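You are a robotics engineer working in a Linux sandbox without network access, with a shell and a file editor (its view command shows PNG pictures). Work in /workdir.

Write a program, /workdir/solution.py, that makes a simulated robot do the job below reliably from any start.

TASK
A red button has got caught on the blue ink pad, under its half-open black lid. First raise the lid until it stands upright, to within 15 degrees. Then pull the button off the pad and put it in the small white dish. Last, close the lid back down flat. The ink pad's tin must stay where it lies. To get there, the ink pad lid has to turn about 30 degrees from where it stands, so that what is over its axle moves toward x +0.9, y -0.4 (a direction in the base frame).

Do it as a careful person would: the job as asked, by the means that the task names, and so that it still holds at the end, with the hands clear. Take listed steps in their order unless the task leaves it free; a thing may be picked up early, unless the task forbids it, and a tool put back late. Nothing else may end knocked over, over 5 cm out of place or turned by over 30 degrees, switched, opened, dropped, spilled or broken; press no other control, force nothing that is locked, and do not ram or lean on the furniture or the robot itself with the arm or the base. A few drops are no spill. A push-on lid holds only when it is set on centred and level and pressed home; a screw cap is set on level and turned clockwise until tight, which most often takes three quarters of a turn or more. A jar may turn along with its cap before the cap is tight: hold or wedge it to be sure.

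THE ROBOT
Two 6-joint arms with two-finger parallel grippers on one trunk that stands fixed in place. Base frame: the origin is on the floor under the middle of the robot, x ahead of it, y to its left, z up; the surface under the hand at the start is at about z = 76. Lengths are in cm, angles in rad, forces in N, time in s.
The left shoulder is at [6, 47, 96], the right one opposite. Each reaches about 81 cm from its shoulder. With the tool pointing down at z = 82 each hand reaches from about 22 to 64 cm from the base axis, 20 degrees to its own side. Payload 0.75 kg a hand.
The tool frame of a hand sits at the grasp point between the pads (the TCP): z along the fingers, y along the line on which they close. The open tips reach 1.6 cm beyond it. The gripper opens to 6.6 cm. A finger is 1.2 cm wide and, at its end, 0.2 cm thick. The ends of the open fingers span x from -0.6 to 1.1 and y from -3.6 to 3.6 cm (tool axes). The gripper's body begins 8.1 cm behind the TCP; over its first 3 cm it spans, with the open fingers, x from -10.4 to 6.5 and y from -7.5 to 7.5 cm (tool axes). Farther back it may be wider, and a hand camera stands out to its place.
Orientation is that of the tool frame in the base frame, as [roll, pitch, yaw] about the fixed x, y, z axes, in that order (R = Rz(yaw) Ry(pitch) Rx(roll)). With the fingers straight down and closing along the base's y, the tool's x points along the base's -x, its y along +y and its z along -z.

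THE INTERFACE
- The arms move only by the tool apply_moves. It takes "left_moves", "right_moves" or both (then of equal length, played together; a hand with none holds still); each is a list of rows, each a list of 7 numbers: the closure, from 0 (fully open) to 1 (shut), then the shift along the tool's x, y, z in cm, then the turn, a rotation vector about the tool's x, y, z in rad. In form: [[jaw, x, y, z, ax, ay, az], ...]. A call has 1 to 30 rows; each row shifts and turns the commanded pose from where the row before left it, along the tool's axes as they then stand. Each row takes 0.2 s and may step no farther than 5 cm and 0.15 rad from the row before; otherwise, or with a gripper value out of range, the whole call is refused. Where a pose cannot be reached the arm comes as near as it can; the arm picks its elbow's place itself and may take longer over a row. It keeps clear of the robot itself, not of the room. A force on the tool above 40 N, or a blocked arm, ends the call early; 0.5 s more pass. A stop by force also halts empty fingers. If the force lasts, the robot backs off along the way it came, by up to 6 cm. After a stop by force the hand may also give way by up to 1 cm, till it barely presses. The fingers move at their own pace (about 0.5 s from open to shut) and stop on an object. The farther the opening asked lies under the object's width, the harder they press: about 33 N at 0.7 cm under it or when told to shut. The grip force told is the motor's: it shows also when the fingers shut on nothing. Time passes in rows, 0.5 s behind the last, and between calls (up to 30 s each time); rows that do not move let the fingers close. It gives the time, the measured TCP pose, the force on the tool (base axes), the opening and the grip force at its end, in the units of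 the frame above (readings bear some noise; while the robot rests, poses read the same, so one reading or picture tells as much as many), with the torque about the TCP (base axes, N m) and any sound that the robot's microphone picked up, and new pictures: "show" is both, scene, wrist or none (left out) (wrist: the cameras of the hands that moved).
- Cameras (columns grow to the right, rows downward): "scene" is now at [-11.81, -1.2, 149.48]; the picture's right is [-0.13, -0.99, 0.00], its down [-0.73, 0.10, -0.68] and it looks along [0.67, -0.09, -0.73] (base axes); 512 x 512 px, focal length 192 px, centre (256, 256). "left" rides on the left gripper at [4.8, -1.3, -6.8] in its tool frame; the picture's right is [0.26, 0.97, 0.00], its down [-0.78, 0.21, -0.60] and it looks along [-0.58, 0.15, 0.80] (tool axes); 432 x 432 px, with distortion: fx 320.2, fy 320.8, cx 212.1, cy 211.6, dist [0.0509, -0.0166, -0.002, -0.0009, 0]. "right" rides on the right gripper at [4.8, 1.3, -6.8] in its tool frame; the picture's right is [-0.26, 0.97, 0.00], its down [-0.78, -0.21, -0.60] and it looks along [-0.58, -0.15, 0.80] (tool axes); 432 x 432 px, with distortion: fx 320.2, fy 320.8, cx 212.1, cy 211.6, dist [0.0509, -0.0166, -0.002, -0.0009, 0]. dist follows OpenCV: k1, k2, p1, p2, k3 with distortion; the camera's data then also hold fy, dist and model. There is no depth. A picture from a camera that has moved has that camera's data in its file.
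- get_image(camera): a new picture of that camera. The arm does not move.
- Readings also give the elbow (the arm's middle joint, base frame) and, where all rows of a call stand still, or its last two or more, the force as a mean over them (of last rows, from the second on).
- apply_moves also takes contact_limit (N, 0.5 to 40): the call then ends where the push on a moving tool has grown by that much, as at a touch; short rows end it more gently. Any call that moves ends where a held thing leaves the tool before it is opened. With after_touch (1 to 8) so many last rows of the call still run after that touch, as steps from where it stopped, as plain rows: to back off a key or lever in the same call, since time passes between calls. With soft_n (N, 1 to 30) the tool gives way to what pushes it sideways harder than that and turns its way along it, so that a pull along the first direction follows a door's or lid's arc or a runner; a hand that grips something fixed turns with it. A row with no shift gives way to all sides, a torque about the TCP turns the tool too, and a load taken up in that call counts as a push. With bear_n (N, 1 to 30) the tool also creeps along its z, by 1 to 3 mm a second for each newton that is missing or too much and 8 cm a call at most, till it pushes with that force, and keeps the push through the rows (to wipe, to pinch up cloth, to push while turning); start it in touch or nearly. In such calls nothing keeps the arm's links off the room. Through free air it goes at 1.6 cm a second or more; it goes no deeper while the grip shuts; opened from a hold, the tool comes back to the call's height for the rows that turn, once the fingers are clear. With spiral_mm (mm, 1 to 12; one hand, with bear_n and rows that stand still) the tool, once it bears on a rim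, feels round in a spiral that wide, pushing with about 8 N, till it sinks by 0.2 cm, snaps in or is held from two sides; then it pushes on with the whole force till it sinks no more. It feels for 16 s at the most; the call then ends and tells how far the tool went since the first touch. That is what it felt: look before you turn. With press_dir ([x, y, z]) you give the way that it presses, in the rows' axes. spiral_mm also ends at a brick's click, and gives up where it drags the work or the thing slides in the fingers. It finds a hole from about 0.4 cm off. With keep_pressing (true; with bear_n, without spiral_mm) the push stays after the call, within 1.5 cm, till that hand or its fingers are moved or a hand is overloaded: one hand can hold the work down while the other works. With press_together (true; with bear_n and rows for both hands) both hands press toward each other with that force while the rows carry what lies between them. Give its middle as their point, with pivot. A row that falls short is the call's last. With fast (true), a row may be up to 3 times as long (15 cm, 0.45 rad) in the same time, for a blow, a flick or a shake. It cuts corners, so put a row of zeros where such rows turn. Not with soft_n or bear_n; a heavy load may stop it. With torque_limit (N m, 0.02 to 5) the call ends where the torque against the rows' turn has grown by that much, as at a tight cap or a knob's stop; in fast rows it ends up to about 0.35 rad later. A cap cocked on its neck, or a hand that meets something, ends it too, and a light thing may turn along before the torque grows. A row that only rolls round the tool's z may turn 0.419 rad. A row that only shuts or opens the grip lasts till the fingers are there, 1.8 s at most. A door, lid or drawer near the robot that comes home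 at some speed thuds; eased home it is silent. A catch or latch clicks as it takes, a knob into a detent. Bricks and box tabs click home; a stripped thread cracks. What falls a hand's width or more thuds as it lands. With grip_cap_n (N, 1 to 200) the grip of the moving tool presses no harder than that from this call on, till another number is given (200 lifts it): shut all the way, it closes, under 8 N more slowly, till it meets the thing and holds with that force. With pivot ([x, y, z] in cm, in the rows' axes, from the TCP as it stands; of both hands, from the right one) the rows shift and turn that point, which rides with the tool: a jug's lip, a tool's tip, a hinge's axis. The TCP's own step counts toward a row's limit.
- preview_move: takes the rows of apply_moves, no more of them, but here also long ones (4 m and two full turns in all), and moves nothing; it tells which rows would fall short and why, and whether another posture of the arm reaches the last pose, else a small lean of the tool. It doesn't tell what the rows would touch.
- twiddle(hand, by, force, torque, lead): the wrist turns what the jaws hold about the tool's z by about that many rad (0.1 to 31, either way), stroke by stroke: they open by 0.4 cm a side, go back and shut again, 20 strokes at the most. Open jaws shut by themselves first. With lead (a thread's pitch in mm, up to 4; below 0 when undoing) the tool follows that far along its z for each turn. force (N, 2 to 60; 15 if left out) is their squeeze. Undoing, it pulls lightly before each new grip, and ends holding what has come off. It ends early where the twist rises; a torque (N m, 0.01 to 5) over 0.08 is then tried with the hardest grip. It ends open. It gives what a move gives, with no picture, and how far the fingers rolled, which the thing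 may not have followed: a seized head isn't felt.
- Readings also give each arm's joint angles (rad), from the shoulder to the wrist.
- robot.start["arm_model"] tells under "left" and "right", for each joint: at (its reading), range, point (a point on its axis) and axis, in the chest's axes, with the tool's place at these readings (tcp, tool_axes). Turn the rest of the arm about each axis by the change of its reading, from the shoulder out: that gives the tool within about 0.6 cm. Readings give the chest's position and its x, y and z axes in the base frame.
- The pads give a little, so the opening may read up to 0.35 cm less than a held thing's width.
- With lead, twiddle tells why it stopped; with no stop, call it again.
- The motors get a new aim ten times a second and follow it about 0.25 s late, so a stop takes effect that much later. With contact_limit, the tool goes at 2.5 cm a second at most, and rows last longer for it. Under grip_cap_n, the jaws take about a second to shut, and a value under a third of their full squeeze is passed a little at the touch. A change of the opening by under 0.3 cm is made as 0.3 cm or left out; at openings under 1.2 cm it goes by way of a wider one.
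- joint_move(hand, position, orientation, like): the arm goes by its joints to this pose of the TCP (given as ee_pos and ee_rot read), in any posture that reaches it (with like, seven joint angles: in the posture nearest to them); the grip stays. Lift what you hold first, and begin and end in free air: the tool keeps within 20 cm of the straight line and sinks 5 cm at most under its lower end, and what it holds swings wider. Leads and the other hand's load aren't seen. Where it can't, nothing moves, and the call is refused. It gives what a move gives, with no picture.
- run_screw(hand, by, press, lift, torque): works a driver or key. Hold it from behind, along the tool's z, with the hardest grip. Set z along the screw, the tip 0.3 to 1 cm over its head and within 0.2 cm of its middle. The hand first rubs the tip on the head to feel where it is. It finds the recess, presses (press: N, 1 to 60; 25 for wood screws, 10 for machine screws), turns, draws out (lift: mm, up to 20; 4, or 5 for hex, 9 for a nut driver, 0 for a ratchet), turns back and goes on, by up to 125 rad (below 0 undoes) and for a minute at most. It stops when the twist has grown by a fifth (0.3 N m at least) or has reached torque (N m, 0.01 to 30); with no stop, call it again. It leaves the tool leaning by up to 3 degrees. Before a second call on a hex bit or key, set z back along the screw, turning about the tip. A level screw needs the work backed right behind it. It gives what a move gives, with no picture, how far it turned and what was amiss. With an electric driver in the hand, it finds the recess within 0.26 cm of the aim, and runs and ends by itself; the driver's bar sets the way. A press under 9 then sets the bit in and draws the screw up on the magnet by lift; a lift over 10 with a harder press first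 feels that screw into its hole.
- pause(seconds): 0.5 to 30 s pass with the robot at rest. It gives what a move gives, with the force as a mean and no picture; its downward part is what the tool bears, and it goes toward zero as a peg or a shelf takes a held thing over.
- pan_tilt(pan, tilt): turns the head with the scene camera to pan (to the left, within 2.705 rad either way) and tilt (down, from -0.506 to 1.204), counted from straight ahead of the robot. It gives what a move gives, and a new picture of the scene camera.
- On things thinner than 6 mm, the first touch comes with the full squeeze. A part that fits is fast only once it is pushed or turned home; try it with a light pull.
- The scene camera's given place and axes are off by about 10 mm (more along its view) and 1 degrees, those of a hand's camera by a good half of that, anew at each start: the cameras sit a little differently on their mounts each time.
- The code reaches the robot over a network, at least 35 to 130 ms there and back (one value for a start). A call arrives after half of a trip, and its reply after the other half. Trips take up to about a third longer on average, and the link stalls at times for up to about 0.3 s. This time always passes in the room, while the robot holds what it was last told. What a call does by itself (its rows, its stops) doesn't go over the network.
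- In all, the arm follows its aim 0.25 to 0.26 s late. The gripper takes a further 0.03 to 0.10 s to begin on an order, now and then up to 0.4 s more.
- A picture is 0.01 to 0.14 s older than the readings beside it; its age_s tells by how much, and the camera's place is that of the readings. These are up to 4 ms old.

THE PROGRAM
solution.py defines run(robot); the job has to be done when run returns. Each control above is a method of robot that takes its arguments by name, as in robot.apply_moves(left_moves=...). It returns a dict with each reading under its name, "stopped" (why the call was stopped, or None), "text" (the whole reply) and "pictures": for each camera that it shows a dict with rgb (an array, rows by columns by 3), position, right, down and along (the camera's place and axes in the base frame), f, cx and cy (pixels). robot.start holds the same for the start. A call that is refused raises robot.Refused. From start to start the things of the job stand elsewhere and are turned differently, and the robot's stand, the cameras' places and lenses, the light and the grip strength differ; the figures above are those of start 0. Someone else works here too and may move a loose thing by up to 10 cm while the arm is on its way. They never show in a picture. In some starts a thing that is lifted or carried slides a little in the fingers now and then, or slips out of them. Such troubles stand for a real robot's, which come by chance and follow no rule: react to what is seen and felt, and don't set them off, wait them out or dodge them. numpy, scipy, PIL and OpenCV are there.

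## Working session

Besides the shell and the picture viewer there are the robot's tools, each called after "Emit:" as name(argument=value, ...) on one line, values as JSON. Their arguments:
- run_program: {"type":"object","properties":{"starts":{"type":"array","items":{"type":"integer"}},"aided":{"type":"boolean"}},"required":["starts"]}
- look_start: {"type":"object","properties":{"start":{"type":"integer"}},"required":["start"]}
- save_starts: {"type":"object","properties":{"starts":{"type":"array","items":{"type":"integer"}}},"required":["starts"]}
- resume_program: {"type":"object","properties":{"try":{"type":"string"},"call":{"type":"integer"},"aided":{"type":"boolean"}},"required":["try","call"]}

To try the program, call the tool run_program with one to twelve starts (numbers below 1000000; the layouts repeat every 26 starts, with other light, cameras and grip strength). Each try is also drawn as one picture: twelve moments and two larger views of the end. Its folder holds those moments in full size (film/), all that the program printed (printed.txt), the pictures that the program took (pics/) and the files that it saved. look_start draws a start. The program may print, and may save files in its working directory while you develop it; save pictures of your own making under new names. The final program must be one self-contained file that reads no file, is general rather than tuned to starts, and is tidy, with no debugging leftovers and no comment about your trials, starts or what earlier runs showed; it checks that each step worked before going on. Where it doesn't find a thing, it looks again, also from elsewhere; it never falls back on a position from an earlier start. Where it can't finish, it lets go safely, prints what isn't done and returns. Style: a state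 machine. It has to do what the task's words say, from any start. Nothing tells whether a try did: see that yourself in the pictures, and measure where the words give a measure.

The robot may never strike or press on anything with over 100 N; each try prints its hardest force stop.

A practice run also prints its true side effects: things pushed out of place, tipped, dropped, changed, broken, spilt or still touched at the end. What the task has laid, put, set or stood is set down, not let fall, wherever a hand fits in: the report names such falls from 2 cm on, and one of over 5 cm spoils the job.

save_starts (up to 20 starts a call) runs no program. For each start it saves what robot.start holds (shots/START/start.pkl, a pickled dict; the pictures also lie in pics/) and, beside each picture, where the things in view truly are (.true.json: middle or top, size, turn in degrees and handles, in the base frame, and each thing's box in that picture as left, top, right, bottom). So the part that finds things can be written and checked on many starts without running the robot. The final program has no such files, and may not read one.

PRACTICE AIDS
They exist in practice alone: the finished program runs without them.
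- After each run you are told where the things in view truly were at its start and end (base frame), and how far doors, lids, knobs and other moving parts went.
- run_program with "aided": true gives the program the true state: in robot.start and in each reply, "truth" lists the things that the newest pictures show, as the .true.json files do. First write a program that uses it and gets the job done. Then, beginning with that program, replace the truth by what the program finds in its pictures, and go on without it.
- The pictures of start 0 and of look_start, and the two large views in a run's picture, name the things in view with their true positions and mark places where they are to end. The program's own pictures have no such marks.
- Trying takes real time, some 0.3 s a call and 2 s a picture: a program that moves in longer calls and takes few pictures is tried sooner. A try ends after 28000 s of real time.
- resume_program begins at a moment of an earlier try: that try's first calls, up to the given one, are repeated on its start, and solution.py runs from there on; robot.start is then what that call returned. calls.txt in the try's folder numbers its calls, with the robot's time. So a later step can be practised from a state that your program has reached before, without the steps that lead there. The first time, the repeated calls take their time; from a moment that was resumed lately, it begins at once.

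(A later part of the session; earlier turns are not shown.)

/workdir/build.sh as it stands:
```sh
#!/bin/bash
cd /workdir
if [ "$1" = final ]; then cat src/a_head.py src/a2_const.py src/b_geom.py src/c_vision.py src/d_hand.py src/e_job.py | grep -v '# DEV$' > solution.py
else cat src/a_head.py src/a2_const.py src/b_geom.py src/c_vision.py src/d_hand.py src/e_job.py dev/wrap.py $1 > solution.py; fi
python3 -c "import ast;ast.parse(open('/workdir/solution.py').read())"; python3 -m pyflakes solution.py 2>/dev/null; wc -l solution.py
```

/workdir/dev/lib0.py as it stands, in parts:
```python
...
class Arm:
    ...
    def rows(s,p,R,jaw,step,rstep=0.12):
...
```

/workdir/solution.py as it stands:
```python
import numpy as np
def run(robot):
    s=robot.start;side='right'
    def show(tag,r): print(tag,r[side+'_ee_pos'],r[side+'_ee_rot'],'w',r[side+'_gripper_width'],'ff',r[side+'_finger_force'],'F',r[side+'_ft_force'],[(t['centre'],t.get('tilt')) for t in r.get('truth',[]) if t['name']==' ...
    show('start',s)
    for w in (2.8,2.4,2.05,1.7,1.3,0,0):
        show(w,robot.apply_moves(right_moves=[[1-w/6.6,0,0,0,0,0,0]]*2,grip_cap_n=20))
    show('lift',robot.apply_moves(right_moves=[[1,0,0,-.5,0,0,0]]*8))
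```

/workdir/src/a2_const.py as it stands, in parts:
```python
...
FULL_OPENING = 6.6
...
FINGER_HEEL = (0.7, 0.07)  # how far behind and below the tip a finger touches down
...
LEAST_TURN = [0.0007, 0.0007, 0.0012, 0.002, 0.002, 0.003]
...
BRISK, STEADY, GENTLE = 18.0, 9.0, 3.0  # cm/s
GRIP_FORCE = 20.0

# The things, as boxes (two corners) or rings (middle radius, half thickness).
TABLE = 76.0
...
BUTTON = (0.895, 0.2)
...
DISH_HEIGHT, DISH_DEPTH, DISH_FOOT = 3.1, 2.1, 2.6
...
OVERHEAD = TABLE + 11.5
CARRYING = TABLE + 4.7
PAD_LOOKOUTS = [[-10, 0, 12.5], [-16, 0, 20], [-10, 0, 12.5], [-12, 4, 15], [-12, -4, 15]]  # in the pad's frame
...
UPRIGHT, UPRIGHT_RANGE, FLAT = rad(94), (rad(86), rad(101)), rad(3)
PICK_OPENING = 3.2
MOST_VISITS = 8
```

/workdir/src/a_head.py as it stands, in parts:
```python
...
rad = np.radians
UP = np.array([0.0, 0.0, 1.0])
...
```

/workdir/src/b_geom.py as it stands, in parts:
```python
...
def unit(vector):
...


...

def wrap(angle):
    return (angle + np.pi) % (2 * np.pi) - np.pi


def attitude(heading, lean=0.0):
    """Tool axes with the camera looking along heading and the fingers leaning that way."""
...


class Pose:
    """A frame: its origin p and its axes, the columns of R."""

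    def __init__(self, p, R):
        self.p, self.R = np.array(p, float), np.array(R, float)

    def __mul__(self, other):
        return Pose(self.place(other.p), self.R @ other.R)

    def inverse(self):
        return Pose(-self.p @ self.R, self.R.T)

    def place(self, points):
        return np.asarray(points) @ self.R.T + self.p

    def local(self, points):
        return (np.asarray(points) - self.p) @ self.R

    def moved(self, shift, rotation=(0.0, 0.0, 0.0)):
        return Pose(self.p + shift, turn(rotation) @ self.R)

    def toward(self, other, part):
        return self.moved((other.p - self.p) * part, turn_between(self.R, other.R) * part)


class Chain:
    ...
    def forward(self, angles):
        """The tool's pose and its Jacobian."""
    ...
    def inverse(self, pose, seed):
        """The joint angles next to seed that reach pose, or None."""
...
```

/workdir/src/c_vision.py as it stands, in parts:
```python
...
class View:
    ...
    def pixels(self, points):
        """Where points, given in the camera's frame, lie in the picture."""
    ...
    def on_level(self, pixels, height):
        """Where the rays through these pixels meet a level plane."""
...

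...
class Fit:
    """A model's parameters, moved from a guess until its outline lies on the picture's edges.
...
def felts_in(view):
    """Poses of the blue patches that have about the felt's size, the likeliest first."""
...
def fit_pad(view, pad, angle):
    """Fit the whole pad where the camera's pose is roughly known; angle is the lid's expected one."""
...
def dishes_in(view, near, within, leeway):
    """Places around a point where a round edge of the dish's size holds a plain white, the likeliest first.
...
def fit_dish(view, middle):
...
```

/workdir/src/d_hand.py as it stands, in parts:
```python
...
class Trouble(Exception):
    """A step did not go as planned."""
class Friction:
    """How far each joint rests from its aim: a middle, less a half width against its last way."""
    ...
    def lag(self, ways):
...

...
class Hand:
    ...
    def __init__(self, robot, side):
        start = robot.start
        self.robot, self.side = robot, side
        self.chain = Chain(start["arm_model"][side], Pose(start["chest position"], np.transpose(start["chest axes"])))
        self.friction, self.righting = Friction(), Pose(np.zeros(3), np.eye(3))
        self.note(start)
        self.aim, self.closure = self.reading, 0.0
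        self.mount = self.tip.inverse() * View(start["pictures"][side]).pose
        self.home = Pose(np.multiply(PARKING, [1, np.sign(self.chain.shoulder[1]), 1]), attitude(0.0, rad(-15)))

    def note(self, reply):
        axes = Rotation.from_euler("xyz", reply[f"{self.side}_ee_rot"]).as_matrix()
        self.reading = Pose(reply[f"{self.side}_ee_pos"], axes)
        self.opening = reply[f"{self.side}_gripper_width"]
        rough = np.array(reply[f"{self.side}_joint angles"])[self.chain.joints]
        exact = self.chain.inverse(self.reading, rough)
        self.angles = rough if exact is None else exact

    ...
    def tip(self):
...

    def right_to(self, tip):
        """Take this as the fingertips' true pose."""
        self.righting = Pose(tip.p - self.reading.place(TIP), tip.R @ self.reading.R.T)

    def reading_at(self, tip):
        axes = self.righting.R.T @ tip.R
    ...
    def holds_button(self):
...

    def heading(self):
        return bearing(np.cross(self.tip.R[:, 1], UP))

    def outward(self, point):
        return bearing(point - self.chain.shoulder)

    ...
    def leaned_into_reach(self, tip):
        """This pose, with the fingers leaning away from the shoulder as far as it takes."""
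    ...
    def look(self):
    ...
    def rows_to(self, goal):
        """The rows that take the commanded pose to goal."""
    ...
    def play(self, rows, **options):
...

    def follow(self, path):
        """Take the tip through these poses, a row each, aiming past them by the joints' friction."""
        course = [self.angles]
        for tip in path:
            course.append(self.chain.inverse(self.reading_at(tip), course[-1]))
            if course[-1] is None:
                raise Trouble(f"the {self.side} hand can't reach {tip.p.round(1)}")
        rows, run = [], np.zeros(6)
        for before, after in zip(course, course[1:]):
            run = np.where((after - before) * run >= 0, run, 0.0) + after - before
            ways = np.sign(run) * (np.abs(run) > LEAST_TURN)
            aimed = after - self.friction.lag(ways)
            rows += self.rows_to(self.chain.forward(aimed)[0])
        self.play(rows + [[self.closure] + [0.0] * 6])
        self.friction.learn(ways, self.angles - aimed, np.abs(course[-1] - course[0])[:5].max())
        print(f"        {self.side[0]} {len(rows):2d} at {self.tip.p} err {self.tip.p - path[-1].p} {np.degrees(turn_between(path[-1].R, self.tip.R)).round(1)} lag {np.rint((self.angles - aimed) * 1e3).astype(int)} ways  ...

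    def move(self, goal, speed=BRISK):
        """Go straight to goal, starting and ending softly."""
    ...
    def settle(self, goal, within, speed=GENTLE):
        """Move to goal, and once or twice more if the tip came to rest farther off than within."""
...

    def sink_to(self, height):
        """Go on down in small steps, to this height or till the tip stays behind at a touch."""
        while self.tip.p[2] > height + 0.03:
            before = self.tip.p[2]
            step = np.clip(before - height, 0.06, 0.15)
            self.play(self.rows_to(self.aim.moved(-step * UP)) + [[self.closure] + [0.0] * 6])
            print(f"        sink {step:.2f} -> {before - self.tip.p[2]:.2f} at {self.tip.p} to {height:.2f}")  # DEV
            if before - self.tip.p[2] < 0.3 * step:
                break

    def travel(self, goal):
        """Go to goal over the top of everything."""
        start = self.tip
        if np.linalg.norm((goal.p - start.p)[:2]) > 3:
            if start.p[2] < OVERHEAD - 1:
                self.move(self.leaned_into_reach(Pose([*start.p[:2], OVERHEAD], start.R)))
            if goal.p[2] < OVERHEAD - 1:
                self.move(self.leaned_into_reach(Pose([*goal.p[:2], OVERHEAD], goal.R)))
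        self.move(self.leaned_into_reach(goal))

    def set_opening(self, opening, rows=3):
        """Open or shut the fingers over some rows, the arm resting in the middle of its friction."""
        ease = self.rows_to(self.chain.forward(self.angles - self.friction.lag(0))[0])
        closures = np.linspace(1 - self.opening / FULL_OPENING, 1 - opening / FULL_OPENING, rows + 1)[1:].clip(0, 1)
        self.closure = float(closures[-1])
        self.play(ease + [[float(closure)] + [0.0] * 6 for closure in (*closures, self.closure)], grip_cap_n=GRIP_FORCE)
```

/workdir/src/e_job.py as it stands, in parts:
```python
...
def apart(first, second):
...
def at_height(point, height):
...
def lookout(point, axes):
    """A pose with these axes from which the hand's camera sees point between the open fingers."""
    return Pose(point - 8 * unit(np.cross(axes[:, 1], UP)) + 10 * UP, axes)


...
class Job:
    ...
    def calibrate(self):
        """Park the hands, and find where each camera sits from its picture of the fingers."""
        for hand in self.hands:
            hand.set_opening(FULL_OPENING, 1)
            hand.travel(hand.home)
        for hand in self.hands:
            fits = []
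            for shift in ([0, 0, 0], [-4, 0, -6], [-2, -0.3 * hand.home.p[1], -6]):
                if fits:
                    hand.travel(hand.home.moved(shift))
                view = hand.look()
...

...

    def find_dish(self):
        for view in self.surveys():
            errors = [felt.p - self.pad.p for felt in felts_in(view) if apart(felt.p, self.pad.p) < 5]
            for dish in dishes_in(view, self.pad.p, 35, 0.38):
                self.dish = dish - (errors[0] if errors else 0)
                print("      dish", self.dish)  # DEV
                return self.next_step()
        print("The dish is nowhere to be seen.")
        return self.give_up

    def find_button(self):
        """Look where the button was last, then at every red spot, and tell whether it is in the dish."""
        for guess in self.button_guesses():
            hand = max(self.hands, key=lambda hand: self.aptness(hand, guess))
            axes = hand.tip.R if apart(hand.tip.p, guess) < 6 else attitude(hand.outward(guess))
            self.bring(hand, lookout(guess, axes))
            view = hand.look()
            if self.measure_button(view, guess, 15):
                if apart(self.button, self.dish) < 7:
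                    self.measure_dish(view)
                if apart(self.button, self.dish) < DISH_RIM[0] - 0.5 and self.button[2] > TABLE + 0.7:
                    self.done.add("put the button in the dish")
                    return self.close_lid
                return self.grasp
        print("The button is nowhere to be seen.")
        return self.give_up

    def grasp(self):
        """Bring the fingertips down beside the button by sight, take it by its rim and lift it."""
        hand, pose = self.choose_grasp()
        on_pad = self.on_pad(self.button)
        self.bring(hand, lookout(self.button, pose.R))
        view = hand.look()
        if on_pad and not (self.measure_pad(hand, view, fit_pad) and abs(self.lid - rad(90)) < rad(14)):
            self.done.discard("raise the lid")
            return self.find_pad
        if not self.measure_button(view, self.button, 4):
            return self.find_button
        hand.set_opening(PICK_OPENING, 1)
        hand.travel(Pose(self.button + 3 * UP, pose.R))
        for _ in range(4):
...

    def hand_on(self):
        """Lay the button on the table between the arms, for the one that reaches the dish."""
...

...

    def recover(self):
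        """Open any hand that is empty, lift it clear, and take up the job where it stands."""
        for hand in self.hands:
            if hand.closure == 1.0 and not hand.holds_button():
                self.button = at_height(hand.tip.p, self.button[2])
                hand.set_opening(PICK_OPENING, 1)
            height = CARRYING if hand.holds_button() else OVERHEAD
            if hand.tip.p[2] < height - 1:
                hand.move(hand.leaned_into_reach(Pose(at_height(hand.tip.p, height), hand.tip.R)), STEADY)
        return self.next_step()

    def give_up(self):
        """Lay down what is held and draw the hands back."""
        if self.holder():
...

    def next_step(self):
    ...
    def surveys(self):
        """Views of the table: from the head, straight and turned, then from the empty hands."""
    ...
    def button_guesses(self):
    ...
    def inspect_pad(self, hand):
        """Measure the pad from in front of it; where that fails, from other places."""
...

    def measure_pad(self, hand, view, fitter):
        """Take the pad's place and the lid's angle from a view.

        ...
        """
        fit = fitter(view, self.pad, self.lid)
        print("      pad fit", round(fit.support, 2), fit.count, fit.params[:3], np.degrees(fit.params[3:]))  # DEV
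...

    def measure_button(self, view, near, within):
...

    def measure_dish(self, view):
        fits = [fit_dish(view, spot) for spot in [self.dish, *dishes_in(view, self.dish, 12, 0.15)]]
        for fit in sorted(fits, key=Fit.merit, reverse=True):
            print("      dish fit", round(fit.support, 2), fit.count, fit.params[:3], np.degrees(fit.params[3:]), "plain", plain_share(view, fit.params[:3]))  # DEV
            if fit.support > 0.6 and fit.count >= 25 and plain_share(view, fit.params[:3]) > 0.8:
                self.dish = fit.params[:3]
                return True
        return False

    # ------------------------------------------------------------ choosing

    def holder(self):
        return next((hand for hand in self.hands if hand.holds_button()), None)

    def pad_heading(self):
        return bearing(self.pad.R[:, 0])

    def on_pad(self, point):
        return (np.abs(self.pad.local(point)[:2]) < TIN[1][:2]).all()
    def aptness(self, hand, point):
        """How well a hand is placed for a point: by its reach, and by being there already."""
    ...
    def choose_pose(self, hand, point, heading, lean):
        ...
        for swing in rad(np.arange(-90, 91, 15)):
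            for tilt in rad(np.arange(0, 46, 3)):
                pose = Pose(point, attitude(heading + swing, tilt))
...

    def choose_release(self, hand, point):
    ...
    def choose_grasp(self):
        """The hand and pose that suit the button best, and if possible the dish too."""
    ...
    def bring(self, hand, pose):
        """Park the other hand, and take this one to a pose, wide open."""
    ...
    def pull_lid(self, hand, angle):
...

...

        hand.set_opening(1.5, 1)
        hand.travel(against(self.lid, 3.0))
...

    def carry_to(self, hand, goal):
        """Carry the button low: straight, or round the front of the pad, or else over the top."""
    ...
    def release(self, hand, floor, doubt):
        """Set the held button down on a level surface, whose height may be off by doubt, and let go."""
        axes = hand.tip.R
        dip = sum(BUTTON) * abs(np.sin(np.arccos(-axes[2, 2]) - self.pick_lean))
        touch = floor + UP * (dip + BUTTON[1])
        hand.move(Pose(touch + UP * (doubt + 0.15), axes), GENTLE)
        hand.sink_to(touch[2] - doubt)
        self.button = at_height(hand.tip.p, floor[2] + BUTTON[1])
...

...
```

```bash
cd /workdir && python3 - <<'E'
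s=open('src/d_hand.py').read()
i=s.index('    def sink_to'); j=s.index('    def travel')
s=s[:i]+'''    def sink_to(self, height):
        """Go on down in small steps, to this height or till the tip stays behind at a touch."""
        behind = 0.0
        while self.tip.p[2] > height + 0.05:
            before = self.tip.p[2]
            self.play(self.rows_to(self.aim.moved(-SINK_STEP * UP)) + [[self.closure] + [0.0] * 6])
            sunk = before - self.tip.p[2]
            behind = max(0.0, behind + SINK_STEP - sunk)
            print(f"        sink {sunk:.2f} behind {behind:.2f} at {self.tip.p} to {height:.2f} F {self.force}")  # DEV
            if behind > 0.45 or (behind > 0.2 and sunk < 0.3 * SINK_STEP):
                break

'''+s[j:]
i=s.index('    def set_opening')
s=s[:i]+'''    def relax(self):
        """Put the aim in the middle of the joints' friction, where it loads the motors least."""
        self.play(self.rows_to(self.chain.forward(self.angles - self.friction.lag(0))[0]))

    def set_opening(self, opening, rows=1):
        """Open or shut the fingers over some rows."""
        closures = np.linspace(1 - self.opening / FULL_OPENING, 1 - opening / FULL_OPENING, rows + 1)[1:].clip(0, 1)
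        self.closure = float(closures[-1])
        self.play([[float(closure)] + [0.0] * 6 for closure in (*closures, self.closure)], grip_cap_n=GRIP_FORCE)
'''
s=s.replace('''        self.opening = reply[f"{self.side}_gripper_width"]
''','''        self.opening = reply[f"{self.side}_gripper_width"]
        self.force = np.round(reply[f"{self.side}_ft_force"]).astype(int)  # DEV
''')
s=s.replace('''open {self.opening}")  # DEV''','''open {self.opening} F {self.force}")  # DEV''')
i=s.index('    def relax'); j=s.index('    def set_opening'); s=s[:i]+s[j:]
open('src/d_hand.py','w').write(s)

s=open('src/a2_const.py').read()
s=s.replace("GRIP_FORCE = 20.0\n","SINK_STEP = 0.15\nGRIP_FORCE = 20.0\n").replace("MOST_VISITS = 8","MOST_VISITS = 16").replace("CARRYING = TABLE + 4.7","CARRYING, HOVERING = TABLE + 4.7, TABLE + 5.8")
open('src/a2_const.py','w').write(s)

s=open('src/e_job.py').read()
def between(a,b,new):
    global s
    i=s.index(a); j=s.index(b,i); s=s[:i]+new+s[j:]
between('    def find_dish','    def hand_on','''    def find_dish(self):
        for view in self.surveys():
            dish, score = dishes_in(view, self.pad.p, 32, 0.0)[0]
            print("      dish", dish, score)  # DEV
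            if score > 0.24:
                errors = [felt.p - self.pad.p for felt in felts_in(view) if apart(felt.p, self.pad.p) < 5]
                self.dish = dish - (errors[0] if errors else 0)
                return self.next_step()
        print("The dish is nowhere to be seen.")
        return self.give_up

    def find_button(self):
        """Look where the button was last, then at every red spot, and tell whether it is in the dish."""
        for guess in self.button_guesses():
            hand = max(self.hands, key=lambda hand: self.aptness(hand, guess))
            axes = hand.tip.R if apart(hand.tip.p, guess) < 6 else attitude(hand.outward(guess))
            self.bring(hand, lookout(guess, axes))
            view = hand.look()
            if self.measure_button(view, guess, 15):
                if apart(self.button, guess) > 5:
                    return self.find_button
                if self.lies_in_dish(view):
                    self.done.add("put the button in the dish")
                    return self.close_lid
                return self.grasp
        print("The button is nowhere to be seen.")
        return self.give_up

    def grasp(self):
        """Bring the fingertips down beside the button by sight, take it by its rim and lift it."""
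        hand, pose = self.choose_grasp()
        if not hand.righted and not self.on_pad(self.button):
            self.inspect_pad(hand)
        self.bring(hand, lookout(self.button, pose.R))
        view = hand.look()
        if self.on_pad(self.button) and not (self.measure_pad(hand, view) and abs(self.lid - rad(90)) < rad(14)):
            self.done.discard("raise the lid")
            return self.find_pad
        if not self.measure_button(view, self.button, 4):
            return self.find_button
        self.pick_lean = np.arccos(-pose.R[2, 2])
        ahead = unit(np.cross(pose.R[:, 1], UP)) * np.interp(self.pick_lean, rad([0, 10]), GRIP_AHEAD)
        hand.set_opening(PICK_OPENING)
        hand.travel(Pose(self.button + 3 * UP, pose.R))
        for _ in range(4):
            if not self.measure_button(hand.look(), self.button, 1.5):
                return self.recover
            if apart(hand.tip.p, self.button + ahead) < 0.3 and hand.tip.p[2] < self.button[2] + 1.5:
                break
            hand.settle(Pose(self.button + ahead + UP, pose.R), 0.25)
        touch = self.button + ahead + UP * (FINGER_HEEL[1] + FINGER_HEEL[0] * np.sin(self.pick_lean) - BUTTON[1])
        hand.move(Pose(touch + 0.45 * UP, pose.R), GENTLE)
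        hand.sink_to(touch[2] - 0.6)
        view = hand.look(); self.measure_button(view, self.button, 1.5); print("      LOW", hand.side, "lean", np.degrees(self.pick_lean).round(), "touch", touch, "tip", hand.tip.p, "button in tip frame", hand.tip.local(self.button))  # DEV
        hand.set_opening(2 * sum(BUTTON) + 0.4, 2)
        hand.set_opening(0.0, 4)
        print("      gripped", hand.opening, hand.tip.p, hand.force)  # DEV
        if not hand.holds_button():
            return self.recover
        hand.move(hand.leaned_into_reach(Pose(at_height(hand.tip.p, CARRYING), pose.R)), GENTLE)
        return self.carry if hand.holds_button() else self.recover

    def carry(self):
        """Take the button to the dish, low above the table, and measure the dish from there."""
        hand = self.holder()
        pose = self.choose_release(hand, self.dish - DISH_DEPTH * UP)[1]
        if pose is None:
            return self.hand_on
        expected, back = self.dish, unit(np.cross(UP, pose.R[:, 1]))
        self.carry_to(hand, Pose(at_height(expected, HOVERING) + 3 * back, pose.R))
        if not self.measure_dish(hand.look()):
            hand.move(hand.leaned_into_reach(Pose(expected + 7 * back + 6 * UP, pose.R)), STEADY)
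            if not self.measure_dish(hand.look()):
                self.dish = None
                return self.find_dish
        if not hand.holds_button():
            return self.recover
        return self.set_down if apart(self.dish, expected) < 2.5 else self.carry

    def set_down(self):
        hand = self.holder()
        hand.settle(Pose(self.dish + 1.8 * UP, hand.tip.R), 0.6, STEADY)
        self.release(hand, self.dish - DISH_DEPTH * UP, 0.3)
        return self.find_button

''')
between('    def recover','    def give_up','''    def recover(self):
        """Open any hand that is empty, lift it clear, and take up the job where it stands."""
        for hand in self.hands:
            if hand.closure == 1.0 and not hand.holds_button():
                self.button = at_height(hand.tip.p, TABLE + 0.8)
                hand.move(hand.leaned_into_reach(hand.tip.moved(0.5 * UP)), GENTLE)
                hand.set_opening(PICK_OPENING)
            height = CARRYING if hand.holds_button() else OVERHEAD
            if hand.tip.p[2] < height - 1:
                hand.move(hand.leaned_into_reach(Pose(at_height(hand.tip.p, height), hand.tip.R)), STEADY)
        return self.next_step()

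''')
between('    def measure_dish','    # ------------------------------------------------------------ choosing','''    def measure_dish(self, view):
        fits = [fit_dish(view, spot) for spot, score in dishes_in(view, self.dish, 12, 0.6) if score > 0.12]
        for fit in sorted(fits, key=Fit.merit, reverse=True):
            print("      dish fit", round(fit.support, 2), fit.count, fit.params[:3], np.degrees(fit.params[3:]))  # DEV
            if fit.support > 0.58 and fit.count >= 35:
                self.dish = fit.params[:3]
                return True
        return False

    def lies_in_dish(self, view):
        """Whether this view's line of sight to the button ends on the dish's floor."""
        if not self.measure_dish(view):
            print("      no dish fit")  # DEV
        spot = view.on_level(view.pixels(view.pose.local(self.button)), self.dish[2] - DISH_DEPTH + BUTTON[1])
        print("      in dish?", spot - self.dish)  # DEV
        return apart(spot, self.dish) < DISH_FOOT + 0.6

''')
s=s.replace("self.measure_pad(hand, view, fit_pad)","self.measure_pad(hand, view)").replace("def measure_pad(self, hand, view, fitter)","def measure_pad(self, hand, view)").replace("fit = fitter(view","fit = fit_pad(view")
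s=s.replace("hand.set_opening(FULL_OPENING, 1)","hand.set_opening(FULL_OPENING)").replace("set_opening(PICK_OPENING, 1)","set_opening(PICK_OPENING)").replace("set_opening(1.5, 1)","set_opening(1.5)")
s=s.replace("rad(np.arange(0, 46, 3))","rad(np.arange(0, 43, 3))")
open('src/e_job.py','w').write(s)
s=open('src/d_hand.py').read()
s=s.replace("self.friction, self.righting = Friction(), Pose(np.zeros(3), np.eye(3))","self.friction, self.righting, self.righted = Friction(), Pose(np.zeros(3), np.eye(3)), False")
s=s.replace("tip.R @ self.reading.R.T)\n","tip.R @ self.reading.R.T)\n        self.righted = True\n")
open('src/d_hand.py','w').write(s)
s=open('src/a2_const.py').read()
s=s.replace("PICK_OPENING = 3.2\n","PICK_OPENING = 3.2\nGRIP_AHEAD = (0.05, 0.3)  # of the button, upright and leaning: a leaning finger is lowest at its heel\n")
open('src/a2_const.py','w').write(s)
E
sed -i '/^TOUCH/d' dev/wrap.py; ./build.sh
cat > dev/sum.sh <<'E'
#!/bin/bash
# short story of each run given
for d in "$@"; do echo "### $d: $(grep '^==' $d/printed.txt | cut -c4- | tr '\n' ' ')"; grep -h "!!\|gripped\|LOW\|: the \|nowhere\|Not done\|Done\|Error\|no dish\|in dish" $d/printed.txt | cut -c1-170; done
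E
chmod +x dev/sum.sh
```

```text
1220 solution.py
```

Emit:
run_program(starts=[1,2,3,5], aided=true)

```text
start 1: the program ran to its end; ended at 121 s after 66 calls; force stops 0; side effects: none; picture: runs/011_start1/film.png
truly, at the start (base frame, cm): ink pad lid middle [42.6, -11.0, 80.3], turned to 59.7 degrees (shut 0.0, open 180.0); button middle [39.3, -13.4, 77.4], turned -126.0 degrees; bead dish top [49.5, 6.3, 77.0], turned -90.0 degrees; ink pad middle [40.5, -10.0, 76.6], turned -115.0 degrees; white bead dish middle [49.5, 6.3, 77.8], turned -90.0 degrees; coral floss skein middle [49.5, 31.2, 76.7], turned -92.0 degrees; teal floss skein middle [51.9, 31.0, 76.7], turned -89.0 degrees; small findings box lid middle [60.1, -14.9, 78.1], turned 137.0 degrees
truly, at the end (base frame, cm): ink pad lid middle [40.6, -10.0, 77.4], turned to -0.0 degrees (shut 0.0, open 180.0); bead dish top [49.5, 6.3, 77.0], turned -90.0 degrees; coral floss skein middle [49.5, 31.2, 76.7], turned -92.0 degrees; teal floss skein middle [51.9, 31.0, 76.7], turned -89.0 degrees; ink pad middle [40.6, -10.0, 76.6], turned -115.0 degrees; yellow floss skein middle [54.3, 30.8, 76.7], turned -90.0 degrees; floss tray middle [54.5, 31.0, 77.1], turned -90.0 degrees; white bead dish middle [49.5, 6.3, 77.8], turned -90.0 degrees; small hoop inner ring middle [55.0, 50.5, 76.5], turned -90.0 degrees; small hoop outer ring middle [55.7, 50.5, 76.5], turned -90.0 degrees; tailor's chalk middle [56.2, -49.4, 76.3], turned -55.0 degrees; small findings box lid middle [60.1, -14.9, 78.1], turned 137.0 degrees; small findings box middle [60.1, -14.9, 77.3], turned 137.0 degrees
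truly, parts that move: ink pad lid turns from 0 (shut) to 180 (open) degrees: 59.7 at the start, -0 to 96.7 on the way, -0 at the end; seed bead organiser lid turns from 0 (shut) to 180 (open) degrees: -0 at the start, -0 to -0 on the way, -0 at the end; cut bead organiser lid turns from 0 (shut) to 180 (open) degrees: -0 at the start, -0 to -0 on the way, -0 at the end

start 2: the program ran to its end; ended at 71 s after 43 calls; force stops 0; side effects: none; picture: runs/011_start2/film.png
truly, at the start (base frame, cm): ink pad lid middle [42.6, -6.0, 80.3], turned to 59.7 degrees (shut 0.0, open 180.0); button middle [40.8, -3.8, 77.4], turned 101.0 degrees; bead dish top [49.5, 11.3, 77.0], turned -90.0 degrees; white bead dish middle [49.5, 11.3, 77.8], turned -90.0 degrees; ink pad middle [40.5, -5.0, 76.6], turned -115.0 degrees; coral floss skein middle [49.5, 36.2, 76.7], turned -92.0 degrees; small findings box lid middle [60.1, -9.8, 78.1], turned 137.0 degrees; teal floss skein middle [51.9, 36.0, 76.7], turned -89.0 degrees; small findings box middle [60.1, -9.8, 77.3], turned 137.0 degrees; yellow floss skein middle [54.3, 35.8, 76.7], turned -90.0 degrees; floss tray middle [54.5, 36.0, 77.1], turned -90.0 degrees; seed bead organiser lid middle [67.8, -1.0, 78.6], turned to -0.0 degrees (shut 0.0, open 180.0); seed bead organiser middle [67.9, -1.0, 77.5], turned 47.0 degrees
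truly, at the end (base frame, cm): ink pad lid middle [44.7, -6.9, 80.5], turned to 93.3 degrees (shut 0.0, open 180.0); button middle [40.8, -3.8, 77.4], turned 102.0 degrees; ink pad middle [40.6, -5.0, 76.6], turned -115.0 degrees; white bead dish middle [49.5, 11.3, 77.8], turned -90.0 degrees; small findings box lid middle [60.1, -9.8, 78.1], turned 137.0 degrees; small findings box middle [60.1, -9.8, 77.3], turned 137.0 degrees; seed bead organiser lid middle [67.8, -1.0, 78.6], turned to -0.0 degrees (shut 0.0, open 180.0); seed bead organiser middle [67.9, -1.0, 77.5], turned 47.0 degrees; black felt sheet middle [67.4, -9.8, 76.4], turned -90.0 degrees; tailor's chalk middle [56.2, -44.3, 76.3], turned -55.0 degrees; grid mat middle [70.8, -10.0, 76.1], turned -90.0 degrees; magenta floss skein middle [72.1, -6.4, 77.2], turned -90.0 degrees; lilac floss skein middle [72.9, -7.5, 77.4], turned -91.0 degrees; coral floss skein middle [49.5, 36.2, 76.7], turned -92.0 degrees; cut bead organiser lid middle [69.7, -22.3, 78.6], turned to -0.0 degrees (shut 0.0, open 180.0); floss tray middle [54.5, 36.0, 77.1], turned -90.0 degrees
truly, parts that move: ink pad lid turns from 0 (shut) to 180 (open) degrees: 59.7 at the start, 59.7 to 93.3 on the way, 93.3 at the end; seed bead organiser lid turns from 0 (shut) to 180 (open) degrees: -0 at the start, -0 to -0 on the way, -0 at the end; cut bead organiser lid turns from 0 (shut) to 180 (open) degrees: -0 at the start, -0 to -0 on the way, -0 at the end

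start 3: the program ran to its end; ended at 120 s after 65 calls; force stops 0; side effects: none; picture: runs/011_start3/film.png
truly, at the start (base frame, cm): ink pad lid middle [42.6, -11.0, 80.3], turned to 59.7 degrees (shut 0.0, open 180.0); button middle [38.7, -11.1, 77.4], turned 167.0 degrees; bead dish top [49.5, 6.3, 77.0], turned -90.0 degrees; white bead dish middle [49.5, 6.3, 77.8], turned -90.0 degrees; ink pad middle [40.5, -10.0, 76.6], turned -115.0 degrees; coral floss skein middle [49.5, 31.2, 76.7], turned -92.0 degrees; teal floss skein middle [51.9, 31.0, 76.7], turned -89.0 degrees; yellow floss skein middle [54.3, 30.8, 76.7], turned -90.0 degrees; floss tray middle [54.5, 31.0, 77.1], turned -90.0 degrees; small findings box lid middle [60.1, -14.9, 78.1], turned 137.0 degrees
truly, at the end (base frame, cm): ink pad lid middle [40.7, -9.6, 77.4], turned to -0.0 degrees (shut 0.0, open 180.0); bead dish top [49.5, 6.3, 77.0], turned -90.0 degrees; coral floss skein middle [49.5, 31.2, 76.7], turned -92.0 degrees; teal floss skein middle [51.9, 31.0, 76.7], turned -89.0 degrees; ink pad middle [40.7, -9.6, 76.6], turned -115.0 degrees; yellow floss skein middle [54.3, 30.8, 76.7], turned -90.0 degrees; floss tray middle [54.5, 31.0, 77.1], turned -90.0 degrees; white bead dish middle [49.5, 6.3, 77.8], turned -90.0 degrees; small hoop inner ring middle [55.0, 50.5, 76.5], turned -90.0 degrees; small hoop outer ring middle [55.7, 50.5, 76.5], turned -90.0 degrees; tailor's chalk middle [56.2, -49.4, 76.3], turned -55.0 degrees; small findings box lid middle [60.1, -14.9, 78.1], turned 137.0 degrees; small findings box middle [60.1, -14.9, 77.3], turned 137.0 degrees
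truly, parts that move: ink pad lid turns from 0 (shut) to 180 (open) degrees: 59.7 at the start, -0 to 94.5 on the way, -0 at the end; seed bead organiser lid turns from 0 (shut) to 180 (open) degrees: -0 at the start, -0 to -0 on the way, -0 at the end; cut bead organiser lid turns from 0 (shut) to 180 (open) degrees: -0 at the start, -0 to -0 on the way, -0 at the end

start 5: the program ran to its end; ended at 128 s after 74 calls; force stops 0; side effects: none; picture: runs/011_start5/film.png
truly, at the start (base frame, cm): ink pad lid middle [42.6, -11.0, 80.3], turned to 59.7 degrees (shut 0.0, open 180.0); button middle [40.3, -12.7, 77.4], turned 175.0 degrees; bead dish top [49.5, 6.3, 77.0], turned -90.0 degrees; white bead dish middle [49.5, 6.3, 77.8], turned -90.0 degrees; ink pad middle [40.5, -10.0, 76.6], turned -115.0 degrees; coral floss skein middle [49.5, 31.2, 76.7], turned -92.0 degrees; teal floss skein middle [51.9, 31.0, 76.7], turned -89.0 degrees; yellow floss skein middle [54.3, 30.8, 76.7], turned -90.0 degrees; floss tray middle [54.5, 31.0, 77.1], turned -90.0 degrees; small findings box lid middle [60.1, -14.9, 78.1], turned 137.0 degrees; small findings box middle [60.1, -14.9, 77.3], turned 137.0 degrees; seed bead organiser lid middle [67.8, -6.0, 78.6], turned to -0.0 degrees (shut 0.0, open 180.0)
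truly, at the end (base frame, cm): ink pad lid middle [40.5, -10.0, 77.4], turned to -0.0 degrees (shut 0.0, open 180.0); bead dish top [49.5, 6.3, 77.0], turned -90.0 degrees; coral floss skein middle [49.5, 31.2, 76.7], turned -92.0 degrees; teal floss skein middle [51.9, 31.0, 76.7], turned -89.0 degrees; yellow floss skein middle [54.3, 30.8, 76.7], turned -90.0 degrees; floss tray middle [54.5, 31.0, 77.1], turned -90.0 degrees; white bead dish middle [49.5, 6.3, 77.8], turned -90.0 degrees; tailor's chalk middle [56.2, -49.4, 76.3], turned -55.0 degrees; small hoop inner ring middle [55.0, 50.5, 76.5], turned -90.0 degrees; small hoop outer ring middle [55.7, 50.5, 76.5], turned -90.0 degrees; small findings box lid middle [60.1, -14.9, 78.1], turned 137.0 degrees; small findings box middle [60.1, -14.9, 77.3], turned 137.0 degrees
truly, parts that move: ink pad lid turns from 0 (shut) to 180 (open) degrees: 59.7 at the start, -0 to 93.8 on the way, -0 at the end; seed bead organiser lid turns from 0 (shut) to 180 (open) degrees: -0 at the start, -0 to -0 on the way, -0 at the end; cut bead organiser lid turns from 0 (shut) to 180 (open) degrees: -0 at the start, -0 to -0 on the way, -0 at the end
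```

```bash
cd /workdir && dev/sum.sh runs/011_*; tail -n 45 runs/011_start2/printed.txt | cut -c1-200 | grep -v '^ *$'
```

```text
### runs/011_start1: calibrate find_pad raise_lid raise_lid find_dish grasp carry set_down find_button close_lid close_lid withdraw 
      LOW right lean 3.0 touch [ 39.3  -12.85  77.22] tip [ 39.17 -12.98  77.3 ] button in tip frame [ 0.07  0.16 -0.06]
      gripped 2.07 [ 39.27 -12.92  77.33] [0 1 9]
      in dish? [ 0.11  0.17 -1.9 ]
   !! call 60 heard: thud
Done.
### runs/011_start2: calibrate find_pad raise_lid raise_lid find_dish grasp recover find_button grasp 
      LOW left lean 12.0 touch [40.88 -4.81 77.34] tip [41.05 -4.86 78.09] button in tip frame [ 0.63 -0.04  0.66]
      gripped 0.0 [41.05 -4.81 77.86] [  9 -16  -4]
      no dish fit
      in dish? [-10.14 -18.13  -1.9 ]
ValueError: cannot convert float NaN to integer
ValueError: cannot convert float NaN to integer
### runs/011_start3: calibrate find_pad raise_lid raise_lid find_dish grasp carry set_down find_button close_lid close_lid withdraw 
      LOW right lean 0.0 touch [ 38.66 -11.07  77.32] tip [ 38.88 -10.81  77.41] button in tip frame [ 0.17 -0.32 -0.15]
      gripped 2.05 [ 38.92 -10.79  77.4 ] [ 0 -1  9]
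      in dish? [-0.26 -0.68 -1.9 ]
   !! call 59 heard: thud
Done.
### runs/011_start5: calibrate find_pad raise_lid raise_lid find_dish grasp recover find_button grasp carry set_down find_button close_lid close_lid withdraw 
      no dish fit
      in dish? [ -9.43 -16.88  -1.9 ]
      LOW right lean 0.0 touch [40.25 -9.15 77.06] tip [40.3  -9.18 77.36] button in tip frame [ 0.17  0.05 -0.03]
      gripped 2.04 [40.36 -9.15 77.33] [-7 -6  9]
      in dish? [ 0.27  0.03 -1.9 ]
   !! call 68 heard: thud
Done.
      LOW left lean 12.0 touch [40.88 -4.81 77.34] tip [41.05 -4.86 78.09] button in tip frame [ 0.63 -0.04  0.66]
   ## truth button [40.9, -3.9, 77.4] 102.0 0 None
      gripped 0.0 [41.05 -4.81 77.86] [  9 -16  -4]
== recover
   ## truth button [40.8, -3.8, 77.4] 102.0 0 None
        l  2 at [40.92 -4.58 77.93] err [-0.14  0.23 -0.44] [ 0.5  0.4 -0.1] lag [ -1  41 -11   2   9  -6] ways [ 0 -1  1 -1 -1  1] open 0.0 F [ 19 -30  -6]
        l  9 at [41.   -4.63 87.74] err [ 0.08 -0.06  0.24] [-0.2  0.2  0.3] lag [ -2  46 -14   1  12   3] ways [ 0 -1 -1  1  1 -1] open 3.2 F [ 2 -2 -8]
== find_button
        l  4 at [33.62 -1.46 86.83] err [-0.03  0.33  0.03] [-0.2 -0.5  0. ] lag [-2 30  2 -7 -2  3] ways [ 1 -1  1 -1 -1  1] open 3.2 F [ 10 -22  -3]
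    pic 10 call 43 left t None
      button fit 1.0 90 [40.71 -5.66 77.04] [-0.37  0.17]
      no dish fit
      in dish? [-10.14 -18.13  -1.9 ]
== grasp
      option left 0.26 0.0 (-29, 15, np.float64(2.9591462705474707))
solution.py:1091: RuntimeWarning: invalid value encountered in arccos
  print("      option", hand.side, round(cost, 2), round(onward, 2), pose and (round(np.degrees(bearing(np.cross(pose.R[:, 1], UP)))), round(np.degrees(np.arccos(-pose.R[2, 2]))), self.room(pose, PICK
Traceback (most recent call last):
  File "solution.py", line 1216, in run
    try: spy.job.run()
         ~~~~~~~~~~~^^
  File "solution.py", line 770, in run
    state = state()
  File "solution.py", line 857, in grasp
    hand, pose = self.choose_grasp()
                 ~~~~~~~~~~~~~~~~~^^
  File "solution.py", line 1091, in choose_grasp
    print("      option", hand.side, round(cost, 2), round(onward, 2), pose and (round(np.degrees(bearing(np.cross(pose.R[:, 1], UP)))), round(np.degrees(np.arccos(-pose.R[2, 2]))), self.room(pose, PI
                                                                                                                                         ~~~~~^^^^^^^^^^^^^^^^^^^^^^^^^^^^^^^^^^^^^^
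ValueError: cannot convert float NaN to integer
Traceback (most recent call last):
  File "solution.py", line 1216, in run
    try: spy.job.run()
         ~~~~~~~~~~~^^
  File "solution.py", line 770, in run
    state = state()
  File "solution.py", line 857, in grasp
    hand, pose = self.choose_grasp()
                 ~~~~~~~~~~~~~~~~~^^
  File "solution.py", line 1091, in choose_grasp
    print("      option", hand.side, round(cost, 2), round(onward, 2), pose and (round(np.degrees(bearing(np.cross(pose.R[:, 1], UP)))), round(np.degrees(np.arccos(-pose.R[2, 2]))), self.room(pose, PI
                                                                                                                                         ~~~~~^^^^^^^^^^^^^^^^^^^^^^^^^^^^^^^^^^^^^^
ValueError: cannot convert float NaN to integer
```

```bash
cd /workdir && sed -n '/== grasp/,/gripped/p' runs/011_start2/printed.txt | cut -c1-200 | head -36; echo; sed -n '/== grasp/,/== recover/p' runs/011_start5/printed.txt | cut -c1-200 | head -20; echo;  sed -n '/== grasp/,/== carry/p' runs/011_start3/printed.txt | cut -c1-200 | tail -22
```

```text
== grasp
      option left 0.21 0.0 (-22, 12, np.float64(2.9982393978907074))
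      option right 0.0 inf (-22, 0, np.float64(1.4460944387643124))
        l 16 at [33.62 -1.17 86.65] err [-0.07 -0.38 -0.53] [ 0.3 -0.5  0.1] lag [  0 -12   5  -6  -1   5] ways [ 1  1 -1 -1  1  0] open 6.59 F [-9 20 -2]
    pic 6 call 22 left t None
      pad fit 0.94 249 [0.36 0.47 0.07] [-1.9   2.09  6.67 92.18]
      pad [40.05 -6.56 76.  ] -28.9 righting [ 0.    0.   -0.16] [-0.81  2.7  -0.  ]
      button fit 1.0 90 [40.74 -5.49 77.03] [-0.13  0.35]
        l  1 at [33.58 -1.21 86.99] err [-0.07 -0.   -0.51] [0.4 0.2 0.3] lag [ 4 32  4 -8 -1  2] ways [ 0 -1 -1  0  1 -1] open 3.2 F [-1  0 -8]
        l  4 at [40.77 -5.49 87.31] err [ 0.03  0.   -0.19] [-0.3  0.4  0.4] lag [ 4 -9  7  1 -5  7] ways [-1  1 -1 -1  1 -1] open 3.2 F [-16  26  -2]
        l  4 at [40.55 -5.45 79.92] err [-0.19  0.05 -0.12] [ 0.3  0.2 -0. ] lag [ 0 -9  0  1  8 -1] ways [ 1  1  0 -1 -1  1] open 3.2 F [-9 15  3]
    pic 7 call 27 left t None
      button fit 1.0 90 [40.6  -4.79 77.33] [-0.67 -0.11]
        l  5 at [41.06 -4.95 78.59] err [ 0.17 -0.04  0.26] [-0.3 -0.1 -0.1] lag [  2 -11   3  -3  -2   2] ways [-1  1 -1  1  1 -1] open 3.2 F [-9 15  4]
        l  1 at [40.8  -4.64 77.92] err [-0.09  0.26 -0.42] [ 0.7  0.2 -0.1] lag [ -2  -7 -10  -1   6  -5] ways [ 1  1  1 -1  0  1] open 3.2 F [-2  5  4]
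        l  2 at [40.88 -4.92 78.15] err [ 0.   -0.02 -0.19] [-0. -0.  0.] lag [ 1 38  5 -5  3  1] ways [ 0 -1 -1  1 -1  0] open 3.2 F [  8 -13  -6]
    pic 8 call 31 left t None
      button fit 1.0 90 [40.61 -4.7  77.32] [-1.18  1.51]
        l  1 at [40.99 -4.87 78.02] err [ 0.11 -0.06  0.24] [-0.2 -0.  -0.1] lag [  2  38 -19   0  10  -4] ways [-1 -1  1  0 -1  0] open 3.2 F [ 14 -23  -4]
        sink -0.03 behind 0.18 at [41.03 -4.85 78.05] to 76.74 F [-2  2 -5]
        sink -0.04 behind 0.37 at [41.05 -4.86 78.09] to 76.74 F [ 10 -18  -2]
    pic 9 call 35 left t None
      button fit 1.0 90 [40.6  -4.72 77.32] [-1.34  1.15]
      LOW left lean 12.0 touch [40.88 -4.81 77.34] tip [41.05 -4.86 78.09] button in tip frame [ 0.63 -0.04  0.66]
   ## truth button [40.9, -3.9, 77.4] 102.0 0 None
      gripped 0.0 [41.05 -4.81 77.86] [  9 -16  -4]
== grasp
      option left 0.26 0.0 (-29, 15, np.float64(2.9591462705474707))
solution.py:1091: RuntimeWarning: invalid value encountered in arccos
  print("      option", hand.side, round(cost, 2), round(onward, 2), pose and (round(np.degrees(bearing(np.cross(pose.R[:, 1], UP)))), round(np.degrees(np.arccos(-pose.R[2, 2]))), self.room(pose, PICK
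Traceback (most recent call last):
  File "solution.py", line 1216, in run
    try: spy.job.run()
         ~~~~~~~~~~~^^
  File "solution.py", line 770, in run
    state = state()

== grasp
      option left 0.58 0.05 (-38, 30, np.float64(1.76077694151129))
      option right 0.16 0.58 (-23, 9, np.float64(1.2115880721868006))
        r 12 at [33.17 -8.91 85.99] err [ 0.14 -0.12 -1.02] [-1.1  0.8 -0.2] lag [-7 -9  5  4  0 -8] ways [ 1  1 -1 -1  1  1] open 6.61 F [ -7 -14  -1]
    pic 6 call 22 right t None
      pad fit 0.92 245 [0.26 0.06 0.1 ] [ 0.53  0.15 -0.08 92.34]
      pad [40.1  -9.08 76.  ] -23.2 righting [0.   0.   0.17] [-2.01 -0.66 -0.01]
      button fit 1.0 90 [ 40.36 -12.02  76.88] [-0.38  0.6 ]
        r  1 at [33.02 -8.6  87.66] err [-0.15  0.26  0.16] [ 0.  -0.2 -0.1] lag [ 3 33 -2 -4  5  9] ways [ 0 -1 -1  1  1 -1] open 3.19 F [ 1  0 -8]
        r  4 at [ 40.19 -11.76  87.16] err [-0.17  0.26 -0.34] [ 0.  -0.2  0.3] lag [ 6 -4  3 -6 -3 10] ways [-1  1 -1  1  0 -1] open 3.19 F [-10 -10   0]
   ## truth button [40.4, -9.7, 77.4] 176.0 0 None
        r  4 at [ 40.56 -11.91  79.94] err [0.2  0.11 0.06] [ 0.4 -0.3  0.1] lag [  2  -5 -10   2   5  -4] ways [-1  1  1 -1 -1  1] open 3.19 F [2 3 6]
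    pic 7 call 27 right t None
== recover
== grasp
      option left 0.42 0.0 (-38, 21, np.float64(2.5019899286647127))
      option right 0.0 0.42 (-23, 0, np.float64(1.0109147384293713))
        r  2 at [32.95 -5.84 86.62] err [-0.07 -0.14 -0.3 ] [-0.3  0.1  0. ] lag [ 4 -9  7 -9 -1  7] ways [-1  1 -1  1  1 -1] open 6.55 F [-11 -14  -1]
    pic 9 call 33 right t None
      pad fit 0.91 307 [-0.3  -0.02 -0.13] [-0.48 -0.23  0.23 92.52]

    pic 8 call 28 right t None
      button fit 1.0 90 [ 38.61 -11.05  77.45] [-1.16  1.03]
        r  2 at [ 38.66 -11.02  77.89] err [0.   0.04 0.11] [ 0.2 -0.1  0.1] lag [-1 -8  4 -1  8 -5] ways [ 0  1 -1  0 -1  1] open 3.15 F [-8 -9  4]
        sink 0.21 behind 0.00 at [ 38.7  -10.99  77.68] to 76.72 F [-10 -10   4]
        sink 0.02 behind 0.13 at [ 38.77 -10.9   77.66] to 76.72 F [-5 -5  4]
        sink 0.10 behind 0.18 at [ 38.84 -10.83  77.55] to 76.72 F [-2 -3  5]
        sink 0.13 behind 0.20 at [ 38.87 -10.82  77.42] to 76.72 F [-2 -1  7]
   ## truth ink pad lid [44.7, -12.0, 80.5] None None 94.4
        sink 0.01 behind 0.34 at [ 38.88 -10.81  77.41] to 76.72 F [1 0 9]
    pic 9 call 35 right t None
      button fit 0.95 84 [ 38.58 -11.03  77.56] [-2.01  0.91]
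      LOW right lean 0.0 touch [ 38.66 -11.07  77.32] tip [ 38.88 -10.81  77.41] button in tip frame [ 0.17 -0.32 -0.15]
   ## truth ink pad lid [44.8, -11.7, 80.5] None None 94.4
   ## truth button [38.8, -10.9, 77.4] 167.0 0 None
   ## truth ink pad [40.6, -9.8, 76.6] -115.0 0 None
   ## truth ink pad lid [44.9, -11.6, 80.5] None None 94.5
   ## truth button [38.9, -10.8, 77.4] 166.0 0 None
   ## truth ink pad [40.7, -9.6, 76.6] -115.0 0 None
      gripped 2.05 [ 38.92 -10.79  77.4 ] [ 0 -1  9]
   ## truth button [38.7, -10.9, 80.3] 166.0 1 None
        r  9 at [ 38.72 -10.84  80.31] err [-0.19 -0.05 -0.39] [-0.1  0.4 -0.2] lag [-1 32  9  4 -5 -3] ways [ 0 -1 -1 -1  1  1] open 2.05 F [-1 -1 -9]
== carry
```

```bash
cd /workdir && python3 - <<'E'
s=open('src/d_hand.py').read()
i=s.index('    def sink_to'); j=s.index('    def travel')
s=s[:i]+'''    def feel_down(self, height, doubt):
        """Go down in small steps till the tip stays behind at a touch, due within doubt of this height."""
        step = self.solve(self.tip.moved(-SINK_STEP * UP), self.angles) - self.angles
        aimed = self.angles - self.friction.lag(np.sign(step) * (4 * np.abs(step) > LEAST_TURN))
        behind, touched = 0.0, False
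        while not touched and self.tip.p[2] > height - doubt - SINK_STEP:
            before, aimed = self.tip.p[2], aimed + step
            self.play(self.rows_to(self.chain.forward(aimed)[0]) + [self.rest()])
            sunk = before - self.tip.p[2]
            behind = max(0.0, behind + SINK_STEP - sunk)
            print(f"        sink {sunk:.2f} behind {behind:.2f} at {self.tip.p} to {height:.2f} F {self.force}")  # DEV
            stalled = sunk < 0.3 * SINK_STEP and self.tip.p[2] < height + doubt
            touched = behind > (0.2 if stalled else 0.7)
        self.play(self.rows_to(self.aim.moved(behind * UP)))

'''+s[j:]
s=s.replace('''            course.append(self.chain.inverse(self.reading_at(tip), course[-1]))
            if course[-1] is None:
                raise Trouble(f"the {self.side} hand can't reach {tip.p.round(1)}")
''','''            course.append(self.solve(tip, course[-1]))
''')
s=s.replace('''    def follow(self''','''    def rest(self):
        return [self.closure] + [0.0] * 6

    def solve(self, tip, seed):
        angles = self.chain.inverse(self.reading_at(tip), seed)
        if angles is None:
            raise Trouble(f"the {self.side} hand can't reach {tip.p.round(1)}")
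        return angles

    def follow(self''').replace("self.play(rows + [[self.closure] + [0.0] * 6])","self.play(rows + [self.rest()])")
i=s.index('    def heading(self)'); j=s.index('    def outward'); s=s[:i]+s[j:]
open('src/d_hand.py','w').write(s)

s=open('src/b_geom.py').read()
s=s.replace('''def wrap(angle):
    return (angle + np.pi) % (2 * np.pi) - np.pi


''','').replace('''class Pose:''','''def forward_of(axes):
    """The level direction in which the camera of a tool with these axes looks."""
    return unit(np.cross(axes[:, 1], UP))


def lean_of(axes):
    return np.arctan2(np.hypot(axes[0, 2], axes[1, 2]), -axes[2, 2])


class Pose:''')
open('src/b_geom.py','w').write(s)

s=open('src/e_job.py').read()
s=s.replace("unit(np.cross(axes[:, 1], UP))","forward_of(axes)").replace("unit(np.cross(pose.R[:, 1], UP))","forward_of(pose.R)").replace("unit(np.cross(UP, pose.R[:, 1]))","-forward_of(pose.R)")
s=s.replace("np.arccos(-pose.R[2, 2])","lean_of(pose.R)").replace("np.arccos(-axes[2, 2])","lean_of(axes)")
s=s.replace("hand.sink_to(touch[2] - 0.6)","hand.feel_down(touch[2], 0.4)").replace("hand.sink_to(touch[2] - doubt)","hand.feel_down(touch[2], doubt)")
s=s.replace("touch + 0.45 * UP","touch + 0.5 * UP")
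s=s.replace("def measure_dish(self, view):","def measure_dish(self, view, near, within):").replace("dishes_in(view, self.dish, 12, 0.6)","dishes_in(view, near, within, 0.6)")
s=s.replace("self.measure_dish(hand.look())","self.measure_dish(hand.look(), expected, 12)")
s=s.replace('''        if not self.measure_dish(view):
            print("      no dish fit")  # DEV
''','''        self.measure_dish(view, self.button, 8)
''')
open('src/e_job.py','w').write(s)
E
grep -n "wrap(\|\.heading()" src/*; ./build.sh; python3 - <<'E'
import json
for s in range(26):
    T={}
    for c in('scene','left','right'):
        for t in json.load(open(f'/workdir/shots/{s}/pics/000_{c}.true.json'))['things']:T[t['name']]=t
    import numpy as np
    p=np.array(T['ink pad']['centre']);b=np.array(T['button']['centre']) if 'button' in T else p*np.nan
    a=np.radians(-25);d=b-p
    print(s,p[1],np.round([d[0]*np.cos(a)+d[1]*np.sin(a),-d[0]*np.sin(a)+d[1]*np.cos(a)],1),end=' | ')
E
```

```text
1231 solution.py
0 -10.0 [-1.8 -1.3] | 1 -10.0 [ 0.3 -3.6] | 2 -5.0 [-0.2  1.2] | 3 -10.0 [-1.2 -1.8] | 4 0.0 [0.1 2.4] | 5 -10.0 [ 1.  -2.5] | 6 -10.0 [-1.3 -2.5] | 7 -15.0 [-0.9 -2.8] | 8 -10.0 [nan nan] | 9 -10.0 [-0.1  3.3] | 10 -15.0 [-0.6 -1.1] | 11 -10.0 [ 0.1 -2.7] | 12 -10.0 [ 1.2 -2.6] | 13 -5.0 [0.6 2.6] | 14 -10.0 [0.6 3.8] | 15 0.0 [0.  0.1] | 16 -10.0 [ 0.5 -1.1] | 17 0.0 [-1.4  2.1] | 18 -10.0 [-1.7 -1.7] | 19 -10.0 [-0.7 -3.9] | 20 0.0 [-0.2  0.1] | 21 -15.0 [-1.9 -3.7] | 22 -10.0 [ 0.7 -3.4] | 23 -15.0 [-1.2  3. ] | 24 -10.0 [0.7 1.6] | 25 -10.0 [ 0.7 -0.3] | 
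```

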